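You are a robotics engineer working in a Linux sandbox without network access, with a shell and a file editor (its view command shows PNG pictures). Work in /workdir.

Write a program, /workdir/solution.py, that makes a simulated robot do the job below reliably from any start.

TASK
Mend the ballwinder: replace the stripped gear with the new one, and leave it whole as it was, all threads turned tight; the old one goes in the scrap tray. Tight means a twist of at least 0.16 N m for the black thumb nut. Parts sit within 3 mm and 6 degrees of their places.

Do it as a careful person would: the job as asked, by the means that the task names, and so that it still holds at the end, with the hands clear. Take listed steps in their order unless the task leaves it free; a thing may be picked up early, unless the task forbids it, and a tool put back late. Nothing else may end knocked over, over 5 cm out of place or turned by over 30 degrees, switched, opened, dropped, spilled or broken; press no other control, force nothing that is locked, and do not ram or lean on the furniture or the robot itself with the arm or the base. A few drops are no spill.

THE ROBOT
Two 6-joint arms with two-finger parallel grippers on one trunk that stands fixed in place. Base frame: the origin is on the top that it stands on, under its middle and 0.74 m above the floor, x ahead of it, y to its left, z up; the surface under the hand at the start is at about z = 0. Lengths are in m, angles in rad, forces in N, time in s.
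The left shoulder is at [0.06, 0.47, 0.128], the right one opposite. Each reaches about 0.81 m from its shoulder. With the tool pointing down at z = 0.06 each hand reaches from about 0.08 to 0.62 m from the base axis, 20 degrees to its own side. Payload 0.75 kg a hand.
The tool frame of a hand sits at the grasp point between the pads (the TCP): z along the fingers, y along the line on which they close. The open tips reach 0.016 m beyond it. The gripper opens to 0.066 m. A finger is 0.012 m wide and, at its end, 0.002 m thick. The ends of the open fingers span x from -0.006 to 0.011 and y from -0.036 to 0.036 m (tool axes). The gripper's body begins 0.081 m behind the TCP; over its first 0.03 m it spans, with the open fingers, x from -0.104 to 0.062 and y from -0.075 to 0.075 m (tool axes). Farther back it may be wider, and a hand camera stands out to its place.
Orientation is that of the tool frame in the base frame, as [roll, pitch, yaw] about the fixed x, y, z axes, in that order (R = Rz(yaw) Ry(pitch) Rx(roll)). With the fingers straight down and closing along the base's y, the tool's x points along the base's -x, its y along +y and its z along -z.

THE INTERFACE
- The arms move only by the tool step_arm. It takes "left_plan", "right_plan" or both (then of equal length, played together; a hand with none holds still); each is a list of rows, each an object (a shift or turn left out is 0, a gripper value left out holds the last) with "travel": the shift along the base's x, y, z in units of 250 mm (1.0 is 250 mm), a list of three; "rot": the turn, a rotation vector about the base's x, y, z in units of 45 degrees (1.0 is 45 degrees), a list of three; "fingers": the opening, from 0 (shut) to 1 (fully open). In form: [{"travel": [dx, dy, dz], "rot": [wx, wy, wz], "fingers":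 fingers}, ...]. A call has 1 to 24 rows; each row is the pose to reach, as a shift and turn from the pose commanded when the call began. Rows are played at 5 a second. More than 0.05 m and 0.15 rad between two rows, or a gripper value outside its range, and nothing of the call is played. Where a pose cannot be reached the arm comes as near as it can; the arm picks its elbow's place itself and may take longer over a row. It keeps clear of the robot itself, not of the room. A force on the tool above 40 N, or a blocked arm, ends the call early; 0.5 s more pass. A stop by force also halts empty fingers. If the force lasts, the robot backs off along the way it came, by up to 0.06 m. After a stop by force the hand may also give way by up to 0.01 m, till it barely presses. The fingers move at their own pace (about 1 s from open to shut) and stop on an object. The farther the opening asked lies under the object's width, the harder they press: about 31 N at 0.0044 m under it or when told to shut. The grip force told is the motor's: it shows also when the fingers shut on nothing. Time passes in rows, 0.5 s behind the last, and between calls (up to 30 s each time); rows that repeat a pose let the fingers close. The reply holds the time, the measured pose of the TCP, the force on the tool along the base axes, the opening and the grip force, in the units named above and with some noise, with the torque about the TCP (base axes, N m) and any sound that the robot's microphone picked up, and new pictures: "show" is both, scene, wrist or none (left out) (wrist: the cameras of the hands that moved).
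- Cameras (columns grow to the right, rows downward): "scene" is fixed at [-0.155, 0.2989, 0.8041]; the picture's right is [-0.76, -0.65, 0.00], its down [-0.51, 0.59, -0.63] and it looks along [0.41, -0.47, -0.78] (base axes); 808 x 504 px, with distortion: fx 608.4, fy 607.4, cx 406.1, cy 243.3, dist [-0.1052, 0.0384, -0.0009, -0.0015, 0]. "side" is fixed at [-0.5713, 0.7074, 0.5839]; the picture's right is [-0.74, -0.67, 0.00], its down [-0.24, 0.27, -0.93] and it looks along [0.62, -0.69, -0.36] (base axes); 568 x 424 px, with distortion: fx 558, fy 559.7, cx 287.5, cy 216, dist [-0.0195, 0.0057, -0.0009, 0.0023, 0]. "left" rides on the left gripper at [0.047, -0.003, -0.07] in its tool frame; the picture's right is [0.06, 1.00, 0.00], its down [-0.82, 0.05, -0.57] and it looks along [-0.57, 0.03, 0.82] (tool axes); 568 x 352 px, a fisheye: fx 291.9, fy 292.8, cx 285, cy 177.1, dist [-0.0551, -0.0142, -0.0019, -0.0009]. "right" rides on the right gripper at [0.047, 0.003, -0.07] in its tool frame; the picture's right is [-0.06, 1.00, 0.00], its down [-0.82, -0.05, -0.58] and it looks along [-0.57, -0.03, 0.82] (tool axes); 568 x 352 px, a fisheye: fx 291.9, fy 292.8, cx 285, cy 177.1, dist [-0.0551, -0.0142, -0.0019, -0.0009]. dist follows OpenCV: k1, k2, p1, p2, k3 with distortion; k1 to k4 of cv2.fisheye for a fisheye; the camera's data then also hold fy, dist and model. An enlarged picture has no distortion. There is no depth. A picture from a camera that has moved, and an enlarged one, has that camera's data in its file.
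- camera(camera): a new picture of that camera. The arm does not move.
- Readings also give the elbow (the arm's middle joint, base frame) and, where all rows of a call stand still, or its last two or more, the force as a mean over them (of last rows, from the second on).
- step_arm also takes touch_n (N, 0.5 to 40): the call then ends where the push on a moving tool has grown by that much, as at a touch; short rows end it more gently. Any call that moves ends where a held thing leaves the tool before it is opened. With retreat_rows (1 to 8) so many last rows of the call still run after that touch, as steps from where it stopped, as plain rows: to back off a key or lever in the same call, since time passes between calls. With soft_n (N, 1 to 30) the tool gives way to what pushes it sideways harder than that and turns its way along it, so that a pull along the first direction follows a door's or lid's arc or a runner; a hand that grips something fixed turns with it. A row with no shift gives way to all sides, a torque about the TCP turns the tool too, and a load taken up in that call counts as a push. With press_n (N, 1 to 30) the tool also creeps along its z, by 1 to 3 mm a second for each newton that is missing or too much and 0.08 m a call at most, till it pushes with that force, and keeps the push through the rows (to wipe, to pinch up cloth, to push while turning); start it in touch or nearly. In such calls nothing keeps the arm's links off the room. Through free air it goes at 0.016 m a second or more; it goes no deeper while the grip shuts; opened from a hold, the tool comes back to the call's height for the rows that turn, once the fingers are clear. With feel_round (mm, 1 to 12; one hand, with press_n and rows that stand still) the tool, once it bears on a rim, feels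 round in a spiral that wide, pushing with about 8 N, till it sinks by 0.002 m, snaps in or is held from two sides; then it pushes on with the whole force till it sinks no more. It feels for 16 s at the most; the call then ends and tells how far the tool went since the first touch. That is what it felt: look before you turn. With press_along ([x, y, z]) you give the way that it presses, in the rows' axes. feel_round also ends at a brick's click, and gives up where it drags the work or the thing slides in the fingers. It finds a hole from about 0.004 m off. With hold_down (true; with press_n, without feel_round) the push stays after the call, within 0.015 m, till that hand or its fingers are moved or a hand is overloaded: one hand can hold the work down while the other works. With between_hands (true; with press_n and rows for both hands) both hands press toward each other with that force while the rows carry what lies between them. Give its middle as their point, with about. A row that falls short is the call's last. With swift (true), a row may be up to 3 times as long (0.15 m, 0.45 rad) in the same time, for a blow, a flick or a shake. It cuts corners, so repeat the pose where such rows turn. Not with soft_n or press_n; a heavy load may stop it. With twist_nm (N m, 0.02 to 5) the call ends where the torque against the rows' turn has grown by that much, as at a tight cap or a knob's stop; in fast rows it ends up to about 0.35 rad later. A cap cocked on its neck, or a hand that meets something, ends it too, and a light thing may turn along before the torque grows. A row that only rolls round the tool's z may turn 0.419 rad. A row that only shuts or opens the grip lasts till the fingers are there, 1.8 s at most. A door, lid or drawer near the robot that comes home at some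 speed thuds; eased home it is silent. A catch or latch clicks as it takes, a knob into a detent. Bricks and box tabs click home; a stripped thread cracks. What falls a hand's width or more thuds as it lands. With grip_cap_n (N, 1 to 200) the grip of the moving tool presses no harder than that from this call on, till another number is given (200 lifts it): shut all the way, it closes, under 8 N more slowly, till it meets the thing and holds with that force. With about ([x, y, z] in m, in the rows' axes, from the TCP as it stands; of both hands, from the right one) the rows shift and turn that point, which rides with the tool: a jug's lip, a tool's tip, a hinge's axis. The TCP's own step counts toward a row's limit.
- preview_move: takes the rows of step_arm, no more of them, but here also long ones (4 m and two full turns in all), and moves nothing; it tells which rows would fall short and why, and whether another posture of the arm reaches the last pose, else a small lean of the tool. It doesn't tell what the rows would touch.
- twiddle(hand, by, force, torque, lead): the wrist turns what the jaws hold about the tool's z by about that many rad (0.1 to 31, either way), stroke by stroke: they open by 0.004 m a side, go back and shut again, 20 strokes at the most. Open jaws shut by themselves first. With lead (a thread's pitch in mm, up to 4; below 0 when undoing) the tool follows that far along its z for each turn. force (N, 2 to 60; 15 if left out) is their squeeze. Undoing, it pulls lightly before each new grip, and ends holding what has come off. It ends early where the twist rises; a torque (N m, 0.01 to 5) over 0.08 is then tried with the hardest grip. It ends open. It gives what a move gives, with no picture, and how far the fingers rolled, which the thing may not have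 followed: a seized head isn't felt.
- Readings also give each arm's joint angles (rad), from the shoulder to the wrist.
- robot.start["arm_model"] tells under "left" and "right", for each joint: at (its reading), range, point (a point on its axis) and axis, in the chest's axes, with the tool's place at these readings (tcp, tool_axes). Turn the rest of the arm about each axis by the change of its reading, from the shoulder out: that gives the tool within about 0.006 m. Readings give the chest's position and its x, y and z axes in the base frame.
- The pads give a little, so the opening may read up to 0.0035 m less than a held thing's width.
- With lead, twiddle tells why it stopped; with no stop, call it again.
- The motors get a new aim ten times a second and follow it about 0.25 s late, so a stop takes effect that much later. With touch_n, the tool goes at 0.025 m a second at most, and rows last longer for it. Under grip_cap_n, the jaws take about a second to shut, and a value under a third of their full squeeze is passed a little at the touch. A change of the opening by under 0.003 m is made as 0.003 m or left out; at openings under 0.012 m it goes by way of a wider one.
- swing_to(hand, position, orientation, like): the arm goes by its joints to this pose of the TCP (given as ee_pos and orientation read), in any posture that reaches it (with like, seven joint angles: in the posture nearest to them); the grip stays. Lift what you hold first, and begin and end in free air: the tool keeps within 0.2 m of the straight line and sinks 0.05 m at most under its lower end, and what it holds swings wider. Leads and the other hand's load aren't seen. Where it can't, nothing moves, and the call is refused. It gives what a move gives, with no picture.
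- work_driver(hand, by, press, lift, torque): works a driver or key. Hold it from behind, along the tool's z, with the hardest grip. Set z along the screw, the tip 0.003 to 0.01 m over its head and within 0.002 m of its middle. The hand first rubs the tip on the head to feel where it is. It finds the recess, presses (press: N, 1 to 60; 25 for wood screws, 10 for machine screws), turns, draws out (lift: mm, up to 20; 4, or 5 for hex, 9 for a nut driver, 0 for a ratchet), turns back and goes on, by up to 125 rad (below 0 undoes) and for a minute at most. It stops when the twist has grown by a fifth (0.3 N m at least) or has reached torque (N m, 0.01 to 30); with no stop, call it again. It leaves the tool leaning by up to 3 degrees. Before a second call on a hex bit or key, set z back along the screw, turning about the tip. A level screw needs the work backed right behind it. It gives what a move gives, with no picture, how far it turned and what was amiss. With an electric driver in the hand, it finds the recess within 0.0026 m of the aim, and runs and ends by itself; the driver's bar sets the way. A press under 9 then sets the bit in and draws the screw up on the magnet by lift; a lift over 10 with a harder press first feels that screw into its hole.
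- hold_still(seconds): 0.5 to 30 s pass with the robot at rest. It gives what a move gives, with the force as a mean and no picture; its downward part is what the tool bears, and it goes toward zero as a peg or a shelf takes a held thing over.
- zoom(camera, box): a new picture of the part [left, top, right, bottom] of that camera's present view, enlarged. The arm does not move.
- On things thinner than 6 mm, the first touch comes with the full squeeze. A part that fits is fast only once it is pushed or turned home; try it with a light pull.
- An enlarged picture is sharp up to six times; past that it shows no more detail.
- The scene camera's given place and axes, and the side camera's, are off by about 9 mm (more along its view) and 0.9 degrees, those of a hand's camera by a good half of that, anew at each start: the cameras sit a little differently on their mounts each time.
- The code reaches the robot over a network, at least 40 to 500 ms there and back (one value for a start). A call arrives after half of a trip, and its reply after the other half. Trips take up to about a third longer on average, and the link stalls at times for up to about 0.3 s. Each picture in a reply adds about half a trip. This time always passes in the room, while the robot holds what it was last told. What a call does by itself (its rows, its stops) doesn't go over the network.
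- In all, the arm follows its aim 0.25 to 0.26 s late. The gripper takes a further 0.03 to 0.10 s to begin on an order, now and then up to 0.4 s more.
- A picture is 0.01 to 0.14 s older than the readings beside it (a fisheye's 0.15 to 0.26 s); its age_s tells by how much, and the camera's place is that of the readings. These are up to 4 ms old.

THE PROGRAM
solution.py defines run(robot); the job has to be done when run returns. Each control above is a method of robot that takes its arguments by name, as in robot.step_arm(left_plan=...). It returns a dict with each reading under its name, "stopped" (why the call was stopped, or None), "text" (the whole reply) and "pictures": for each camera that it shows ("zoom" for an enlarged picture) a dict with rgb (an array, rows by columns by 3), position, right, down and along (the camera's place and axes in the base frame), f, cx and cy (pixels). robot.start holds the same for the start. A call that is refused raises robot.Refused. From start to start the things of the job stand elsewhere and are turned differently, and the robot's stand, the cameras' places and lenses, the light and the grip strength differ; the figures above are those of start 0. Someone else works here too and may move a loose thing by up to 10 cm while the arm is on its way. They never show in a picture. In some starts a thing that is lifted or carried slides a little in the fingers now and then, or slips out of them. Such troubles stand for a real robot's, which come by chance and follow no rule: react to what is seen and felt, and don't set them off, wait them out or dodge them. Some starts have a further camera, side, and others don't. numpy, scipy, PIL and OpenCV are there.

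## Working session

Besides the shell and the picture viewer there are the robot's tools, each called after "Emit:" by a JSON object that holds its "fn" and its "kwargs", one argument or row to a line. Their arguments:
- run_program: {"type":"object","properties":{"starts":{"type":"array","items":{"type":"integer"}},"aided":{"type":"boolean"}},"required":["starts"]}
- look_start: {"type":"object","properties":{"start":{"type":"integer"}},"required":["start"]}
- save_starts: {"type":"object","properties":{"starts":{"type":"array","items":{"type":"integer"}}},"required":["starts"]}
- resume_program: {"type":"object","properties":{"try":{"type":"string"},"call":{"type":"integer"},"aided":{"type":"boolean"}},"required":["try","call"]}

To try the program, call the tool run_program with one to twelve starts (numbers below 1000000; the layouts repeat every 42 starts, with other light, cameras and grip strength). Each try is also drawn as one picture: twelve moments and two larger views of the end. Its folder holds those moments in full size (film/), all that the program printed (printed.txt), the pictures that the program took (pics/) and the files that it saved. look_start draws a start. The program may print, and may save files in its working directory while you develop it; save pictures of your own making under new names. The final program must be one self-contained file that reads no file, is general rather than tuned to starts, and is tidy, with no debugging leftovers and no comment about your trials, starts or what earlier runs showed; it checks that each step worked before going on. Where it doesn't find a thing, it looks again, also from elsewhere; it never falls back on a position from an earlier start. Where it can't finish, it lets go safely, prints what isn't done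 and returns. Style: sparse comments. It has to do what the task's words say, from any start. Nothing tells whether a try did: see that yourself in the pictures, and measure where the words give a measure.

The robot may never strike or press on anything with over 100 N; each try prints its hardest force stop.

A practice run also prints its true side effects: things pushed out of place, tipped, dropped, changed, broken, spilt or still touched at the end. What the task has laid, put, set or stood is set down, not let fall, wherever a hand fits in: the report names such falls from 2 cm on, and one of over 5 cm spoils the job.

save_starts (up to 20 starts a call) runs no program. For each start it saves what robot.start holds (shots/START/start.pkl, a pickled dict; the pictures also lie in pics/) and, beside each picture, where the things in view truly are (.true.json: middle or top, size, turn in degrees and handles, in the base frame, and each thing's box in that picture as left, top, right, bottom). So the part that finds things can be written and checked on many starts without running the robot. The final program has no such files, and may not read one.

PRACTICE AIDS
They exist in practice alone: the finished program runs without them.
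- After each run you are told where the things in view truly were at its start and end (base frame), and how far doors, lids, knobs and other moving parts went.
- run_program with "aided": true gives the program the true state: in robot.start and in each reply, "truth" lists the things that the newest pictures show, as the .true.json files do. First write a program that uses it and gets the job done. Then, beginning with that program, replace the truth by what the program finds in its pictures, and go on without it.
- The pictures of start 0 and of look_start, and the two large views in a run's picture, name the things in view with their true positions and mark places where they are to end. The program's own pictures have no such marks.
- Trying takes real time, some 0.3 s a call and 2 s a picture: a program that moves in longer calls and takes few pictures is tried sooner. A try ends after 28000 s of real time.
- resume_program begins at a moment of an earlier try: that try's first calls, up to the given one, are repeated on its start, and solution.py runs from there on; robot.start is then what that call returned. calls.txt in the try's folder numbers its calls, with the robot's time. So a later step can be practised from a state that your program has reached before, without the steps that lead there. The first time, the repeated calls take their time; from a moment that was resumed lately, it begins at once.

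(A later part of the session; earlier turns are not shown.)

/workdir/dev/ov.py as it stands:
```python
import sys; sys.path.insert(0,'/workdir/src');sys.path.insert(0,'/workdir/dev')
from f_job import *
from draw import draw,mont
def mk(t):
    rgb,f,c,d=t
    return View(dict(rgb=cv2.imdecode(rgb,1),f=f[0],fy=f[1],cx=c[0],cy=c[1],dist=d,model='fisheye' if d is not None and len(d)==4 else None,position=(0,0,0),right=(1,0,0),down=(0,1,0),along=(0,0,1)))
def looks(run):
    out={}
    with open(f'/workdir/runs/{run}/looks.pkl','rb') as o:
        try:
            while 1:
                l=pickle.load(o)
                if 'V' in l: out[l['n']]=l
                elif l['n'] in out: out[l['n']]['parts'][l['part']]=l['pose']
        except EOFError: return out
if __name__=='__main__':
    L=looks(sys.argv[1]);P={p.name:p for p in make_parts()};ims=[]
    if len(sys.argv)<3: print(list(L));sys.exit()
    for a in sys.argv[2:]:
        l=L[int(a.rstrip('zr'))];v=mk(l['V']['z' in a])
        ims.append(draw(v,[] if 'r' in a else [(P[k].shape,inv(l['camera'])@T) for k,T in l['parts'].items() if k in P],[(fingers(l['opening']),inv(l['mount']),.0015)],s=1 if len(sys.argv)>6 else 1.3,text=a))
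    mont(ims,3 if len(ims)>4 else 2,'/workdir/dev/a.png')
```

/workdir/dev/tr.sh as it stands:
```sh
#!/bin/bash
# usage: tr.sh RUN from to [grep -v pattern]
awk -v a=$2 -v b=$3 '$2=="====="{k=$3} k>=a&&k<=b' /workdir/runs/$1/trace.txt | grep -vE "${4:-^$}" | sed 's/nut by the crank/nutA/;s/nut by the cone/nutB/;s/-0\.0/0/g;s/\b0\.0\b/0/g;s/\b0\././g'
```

```bash
cd /workdir; bash dev/tr.sh 028_start1 9 9 'look' | cut -c1-170; cat runs/028_start1/printed.txt | tail -5
```

```text
730 ===== 9 tighten the nutA t=968 real=1366
730 route left [113.0 213.7 66.2] roll .3 lack 0 z [106.2 106.2]
735 locate nutA [-.6 -.9 0 0 0 0] .87 .97 True true-est [2.2 1.8 -1.8] tilt 0
739 locate nutA [0 .2 -.5 0 0 0] .90 .99 True true-est [2.5 1.7 -1.3] tilt 0
744 locate nutA [0 .3 0 0 0 0] .86 .99 True true-est [3 1.3 -1.3] tilt 0
748 hand round l tip [-170.5 -24.0 5.8] ax [.2 -.2] roll .3 F [-.1 1.0 -1.8] Tz 04 op 43.3
749 hand shut l tip [-169.7 -24.2 6.0] ax [.1 -.4] roll .3 F [-.2 -.4 -.4] Tz 05 op 22.4
753 locate nutA [.2 -.4 0 .3 .1 0] .94 .99 True true-est [2.8 .4 -1.9] tilt 0
753 route left [136.4 141.5 122.0] roll 0 lack 0 z [43.5 122.0]
758 pin [.3 .1 0] .75
761 locate nutA [0 0 -.1 0 -.1 0] .90 .98 True true-est [.1 .1 -1.1] tilt 0
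765 locate nutA [0 0 .1 0 0 0] .88 .97 True true-est [.8 .2 -.5] tilt 0
766   sink [.4 -.2 21.0 .1 -.1 -.2] [1.0 -.2 2.8]
767   sink [.3 .2 15.8 .4 0 -.2] [.6 -.3 1.8]
768   sink [0 .8 12.4 .5 0 -.2] [.3 -.6 1.9]
769   sink [-.2 .9 9.5 .5 0 -.1] [.1 .5 2.0]
770   sink [.1 1.2 7.1 .6 0 -.1] [.6 1.8 6.4]
771   sink [.1 1.3 7.0 .4 0 -.1] [-1.4 4.1 16.4]
774 locate nutA [0 0 -.1 -.1 .1 0] .89 .97 True true-est [.7 -.1 -1.4] tilt 0
774 LANDED [.1 .8 7.1 .3 0 -.1]
783 locate nutA [.1 0 .7 0 0 0] .85 .95 True true-est [-0 -.1 -1] tilt 0
786 hand wound h=6.7 l tip [-99.9 -.5 55.6] ax [0 .1] roll 2.2 F [-1.0 .6 -.9] Tz 01 op 34.2
791 locate nutA [0 0 -.4 0 0 0] .92 .95 True true-est [-0 -0 -.6] tilt 0
793 hand wound h=6.3 l tip [-100.0 .4 52.9] ax [0 .7] roll 2.2 F [.2 -1.6 -1.6] Tz .01 op 33.8
798 locate nutA [0 -.1 -.6 0 0 0] .90 .95 True true-est [-.1 -0 -1] tilt 0
800 hand wound h=5.7 l tip [-100.1 .3 54.1] ax [.1 .1] roll 2.2 F [.6 -3.5 .4] Tz .02 op 33.8
805 locate nutA [.1 -.1 -.7 0 .1 0] .86 .95 True true-est [-.1 -.1 -1.3] tilt 0
808 hand wound h=5.0 l tip [-99.3 .7 52.5] ax [-.1 .2] roll 2.2 F [-.2 -2.6 1.2] Tz 02 op 34.6
813 locate nutA [.2 -.1 -.7 0 .1 0] .89 .95 True true-est [-.1 -.2 -.6] tilt 0
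815 hand wound h=4.3 l tip [-100.2 .4 50.7] ax [-.1 .6] roll 2.2 F [.4 -2.3 .1] Tz .01 op 33.8
820 locate nutA [.1 -.1 -.6 0 0 0] .89 .95 True true-est [-.1 -.1 -1] tilt 0
823 hand wound h=3.7 l tip [-99.6 .6 51.1] ax [-.1 .1] roll 2.2 F [.6 -3.2 -.5] Tz .05 op 34.2
828 locate nutA [.1 -.1 -.7 0 .1 0] .86 .94 True true-est [-.1 -.1 -1.3] tilt 0
830 hand wound h=3.0 l tip [-100.7 .8 49.6] ax [-.3 .6] roll 2.2 F [1.3 .1 -.6] Tz 04 op 34.6
835 locate nutA [.1 0 -.6 0 0 0] .85 .95 True true-est [-0 -.1 -.7] tilt 0
837 hand wound h=2.4 l tip [-100.4 .6 48.9] ax [-.6 .6] roll 2.2 F [.5 -2.5 .2] Tz .03 op 33.8
842 locate nutA [.1 -.1 -.7 0 .1 0] .89 .94 True true-est [-.1 -.1 -1] tilt 0
845 hand wound h=1.7 l tip [-99.7 -1.1 49.9] ax [0 .2] roll 2.2 F [.9 -3.8 -.4] Tz .03 op 34.6
846 hand shut l tip [-99.2 -.6 49.8] ax [.2 .1] roll 2.2 F [1.4 -3.8 .4] Tz .02 op 22.4
847 hand twist l tip [-102.2 .5 49.5] ax [-.3 .7] roll 0 F [-.1 2.0 -1.0] Tz .06 op 22.4
848 !! step_arm stopped in row 19 (left hand): the torque grew by the amount asked
848 hand twist l tip [-100.2 2.4 49.5] ax [0 .9] roll -1.8 F [.4 1.1 1.0] Tz -.21 op 22.4
849 hand twist l tip [-100.2 2.5 49.5] ax [-.1 .9] roll -1.8 F [-.3 -2.0 2.3] Tz .27 op 22.0
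850 hand twist l tip [-100.0 2.5 49.5] ax [-.1 .8] roll -1.8 F [-1.2 -2.3 6.9] Tz .38 op 22.0
855 locate nutA [0 -.1 -1.0 0 0 0] .82 .95 True true-est [-.1 0 -1] tilt 0
860 hand wound h=.7 l tip [-100.9 -.2 48.9] ax [0 .1] roll 1.2 F [1.5 -1.9 -1.0] Tz .02 op 34.2
861 hand shut l tip [-99.9 -.2 49.1] ax [.1 -.1] roll 1.2 F [1.2 -4.2 -.1] Tz .06 op 23.2
862 !! step_arm stopped in row 3 (left hand): the torque grew by the amount asked
862 hand twist l tip [-100.0 -.2 49.1] ax [.2 0] roll 1.1 F [.3 .7 .8] Tz 09 op 22.8
863 hand twist l tip [-100.0 -.2 49.1] ax [0 -.1] roll 1.1 F [-1.2 .7 .3] Tz .35 op 22.8
868 locate nutA [0 .1 -.1 -.2 0 0] .84 .96 True true-est [.2 -0 -.9] tilt 0
ALL DONE
real 2329
```

```bash
cd /workdir; cat dev/drift.py; for s in 1 3 25; do awk '/ place |=====/{print} /sink/{l=$0} /locate/{if(l)print l; l=""}' runs/028_start$s/trace.txt | awk '$2=="====="{k=$3} k>=1&&k<=6' | grep sink | cut -c1-90; done; bash dev/tr.sh 028_start1 11 12 'look|sink' | cut -c1-170
```

```text
from ov import *
import re
for run in sys.argv[1:]:
    L=looks(run);out=[];prev=None
    for line in open(f'/workdir/runs/{run}/trace.txt'):
        w=line.split()
        if len(w)<2: continue
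        if w[1]=='=====':
            if out: print(run,name,*out)
            out=[];prev=None;name=w[2]
        if 'wound' in line: prev=np.array(re.search(r'tip \[(.*?)\]',line)[1].split(),float);k=int(w[0])-lastlook
        elif w[1]=='look':
            lastlook=int(w[0])
            if prev is not None:
                l=L[int(w[0])];tip=apply(inv(l['W'])@l['camera']@inv(l['mount']),(.0025,0,.016))*1e3
                out.append('%d(%.0f %.0f %.0f)'%(k,*(tip-prev)));prev=None
    if out: print(run,name,*out)
88   sink [0.9 1.8 0.6 0.4 -0.4 0.1] [0.5 4.0 12.6]
234   sink [-0.0 0.1 2.1 0.4 0.1 -0.1] [0.1 -2.1 9.3]
296   sink [-0.2 -0.5 1.8 -0.2 -0.2 -0.1] [-0.2 2.5 11.3]
428   sink [-0.2 -0.5 2.6 -0.3 -0.0 0.3] [-1.3 5.4 18.2]
474   sink [-0.9 -0.4 -0.7 0.2 0.1 -0.2] [-1.2 2.1 10.1]
526   sink [1.5 1.8 1.5 0.1 -0.1 -0.2] [1.1 0.4 12.9]
84   sink [0.8 -1.6 4.8 -0.4 -0.1 0.2] [0.8 -3.2 13.0]
229   sink [0.7 2.9 2.8 0.2 -0.2 -0.1] [0.1 0.6 13.1]
290   sink [-0.1 -0.4 0.7 -0.1 -0.1 -0.1] [-0.6 3.0 15.5]
431   sink [-0.6 0.5 2.5 0.1 -0.1 -0.2] [-0.8 2.0 8.2]
488   sink [0.2 -0.8 -1.6 -0.5 -0.3 0.0] [0.2 -0.2 14.5]
537   sink [0.1 -0.1 2.0 -0.0 -0.1 0.1] [-0.3 -2.3 12.5]
92   sink [0.1 2.2 0.8 0.6 -0.1 -0.1] [1.3 1.9 10.7]
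228   sink [0.0 -1.3 1.2 0.1 0.1 0.1] [-0.5 -9.3 13.6]
291   sink [0.1 -0.2 0.8 -0.3 -0.1 -0.4] [-0.7 0.8 10.0]
422   sink [-0.2 -0.7 2.9 0.3 -0.2 -0.4] [-1.0 0.1 10.4]
471   sink [0.3 1.4 -0.3 -0.1 0.1 0.5] [-3.0 6.7 10.6]
524   sink [-0.8 -0.3 1.4 -0.1 0.1 -0.1] [-0.7 -1.9 9.2]
1063 ===== 11 fit the crank t=1449 real=2045
1063 route right [140.0 -291.4 250.0] roll .2 lack 0 z [81.9 250.0]
1065 route left [174.1 191.8 78.1] roll -.4 lack 0 z [254.0 78.1]
1070 locate crank [-2.8 -2.9 0 .4 -.1 -2.0] .80 .62 True true-est [1.4 -.5 0] tilt 4
1074 locate crank [-.1 .2 .3 -.4 0 .1] .82 .62 True true-est [1.7 -.5 -.4] tilt 4
1078 locate crank [-.2 .1 -.4 .2 0 0] .74 .64 True true-est [1.8 -.5 .1] tilt 4
1081 hand round l tip [-152.7 34.9 3.7] ax [-.1 .2] roll -.4 F [.6 -3.5 -2.9] Tz .03 op 38.8
1082 hand shut l tip [-152.8 35.6 4.2] ax [.1 .1] roll -.4 F [1.8 -3.9 -.4] Tz .01 op 18.6
1086 locate crank [0 -.1 0 0 -.3 -.8] .68 .62 True true-est [1.2 -.2 -.1] tilt 3
1086 route left [132.0 87.0 127.2] roll -1.8 lack 0 z [39.5 127.2]
1091 pin [.4 .3 0] .80
1094 locate crank [0 0 .1 .2 .1 -.1] .69 .58 True true-est [-.2 .1 .3] tilt 2
1101 locate crank [0 .1 0 .2 .2 0] .71 .61 True true-est [.3 -.2 .4] tilt 0
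1116 locate crank [.1 0 .1 .2 -.1 -.1] .71 .62 True true-est [-.2 -.2 .8] tilt 0
1116 LANDED [.2 -.6 .3 0 -.2 -.1]
1121 !! step_arm heard: snap
1121 hand SNAP True h=-.8 ['stopped', 'text', 't', 'left_ee_pos', 'left_orientation', 'left_force', 'left_wrist_torque', 'left_opening', 'left_finger_force', 'left_joint 
1128 locate crank [0 0 .1 .3 -.2 -.1] .72 .62 True true-est [.2 .6 .7] tilt 0
1132 locate crank [-.1 .1 -.2 -.2 .1 .1] .69 .62 True true-est [.3 .7 .9] tilt 0
1133 ===== 12 fit the cone t=1534 real=2165
1133 route left [140.0 291.4 250.0] roll -.2 lack 0 z [118.2 250.0]
1135 route right [258.1 -92.7 139.0] roll 0 lack 0 z [254.4 139.0]
1140 locate cone [-2.1 .2 -.1 .2 -.1 0] .74 1.00 True true-est [-.8 -1 -.9] tilt 0
1145 locate cone [.3 -.2 .1 -.1 0 0] .76 1.00 True true-est [-.9 -1.4 -1] tilt 0
1150 locate cone [-.2 -.1 .1 -.2 .1 0] .69 1.00 True true-est [-.8 -1.6 -1.1] tilt 0
1152 hand round r tip [131.9 125.3 67.7] ax [.1 -.2] roll 0 F [-.9 -1.5 -.5] Tz .06 op 46.0
1153 hand shut r tip [131.1 126.0 68.0] ax [0 .1] roll 0 F [-1.9 -3.1 .6] Tz .00 op 25.5
1157 locate cone [.4 -.6 1.3 .4 -.9 0] .69 .99 True true-est [-.2 -1.5 -3] tilt 1
1157 route right [134.2 4.3 189.6] roll -.1 lack 0 z [100.6 189.6]
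1162 pin [0 0 0] .00
1165 locate cone [.1 .1 .3 .2 -.2 0] .73 .98 True true-est [1.2 .9 -2.6] tilt 1
1170 locate cone [0 0 .1 0 0 0] .72 .98 True true-est [.6 .5 -2.1] tilt 1
1184 locate cone [-.2 -1.2 0 -1.0 .2 0] .73 .98 True true-est [-0 .4 -2] tilt 2
1184 LANDED [.1 -.8 16.0 -1.0 .3 -.2]
1190 locate cone [-.2 -.9 .1 -.8 .2 0] .73 .97 True true-est [1 1.1 -2.4] tilt 3
1194 locate cone [0 0 .1 0 0 0] .71 .99 True true-est [0 1.1 -2.5] tilt 2
1208 locate cone [-.1 -.2 -.1 -.2 .1 0] .69 .99 True true-est [.6 .5 -1.8] tilt 1
1208 LANDED [.3 1.0 2.8 .6 -.1 0]
1211 !! step_arm heard: snap
1211 hand SNAP True h=1.9 ['stopped', 'text', 't', 'left_ee_pos', 'left_orientation', 'left_force', 'left_wrist_torque', 'left_opening', 'left_finger_force', 'left_joint 
1218 locate cone [.4 .6 -.1 .4 -.2 0] .70 .99 True true-est [0 .5 -1.8] tilt 1
1222 locate cone [-.7 0 -1.3 -.6 .1 0] .71 .99 True true-est [.4 .2 -.6] tilt 0
```

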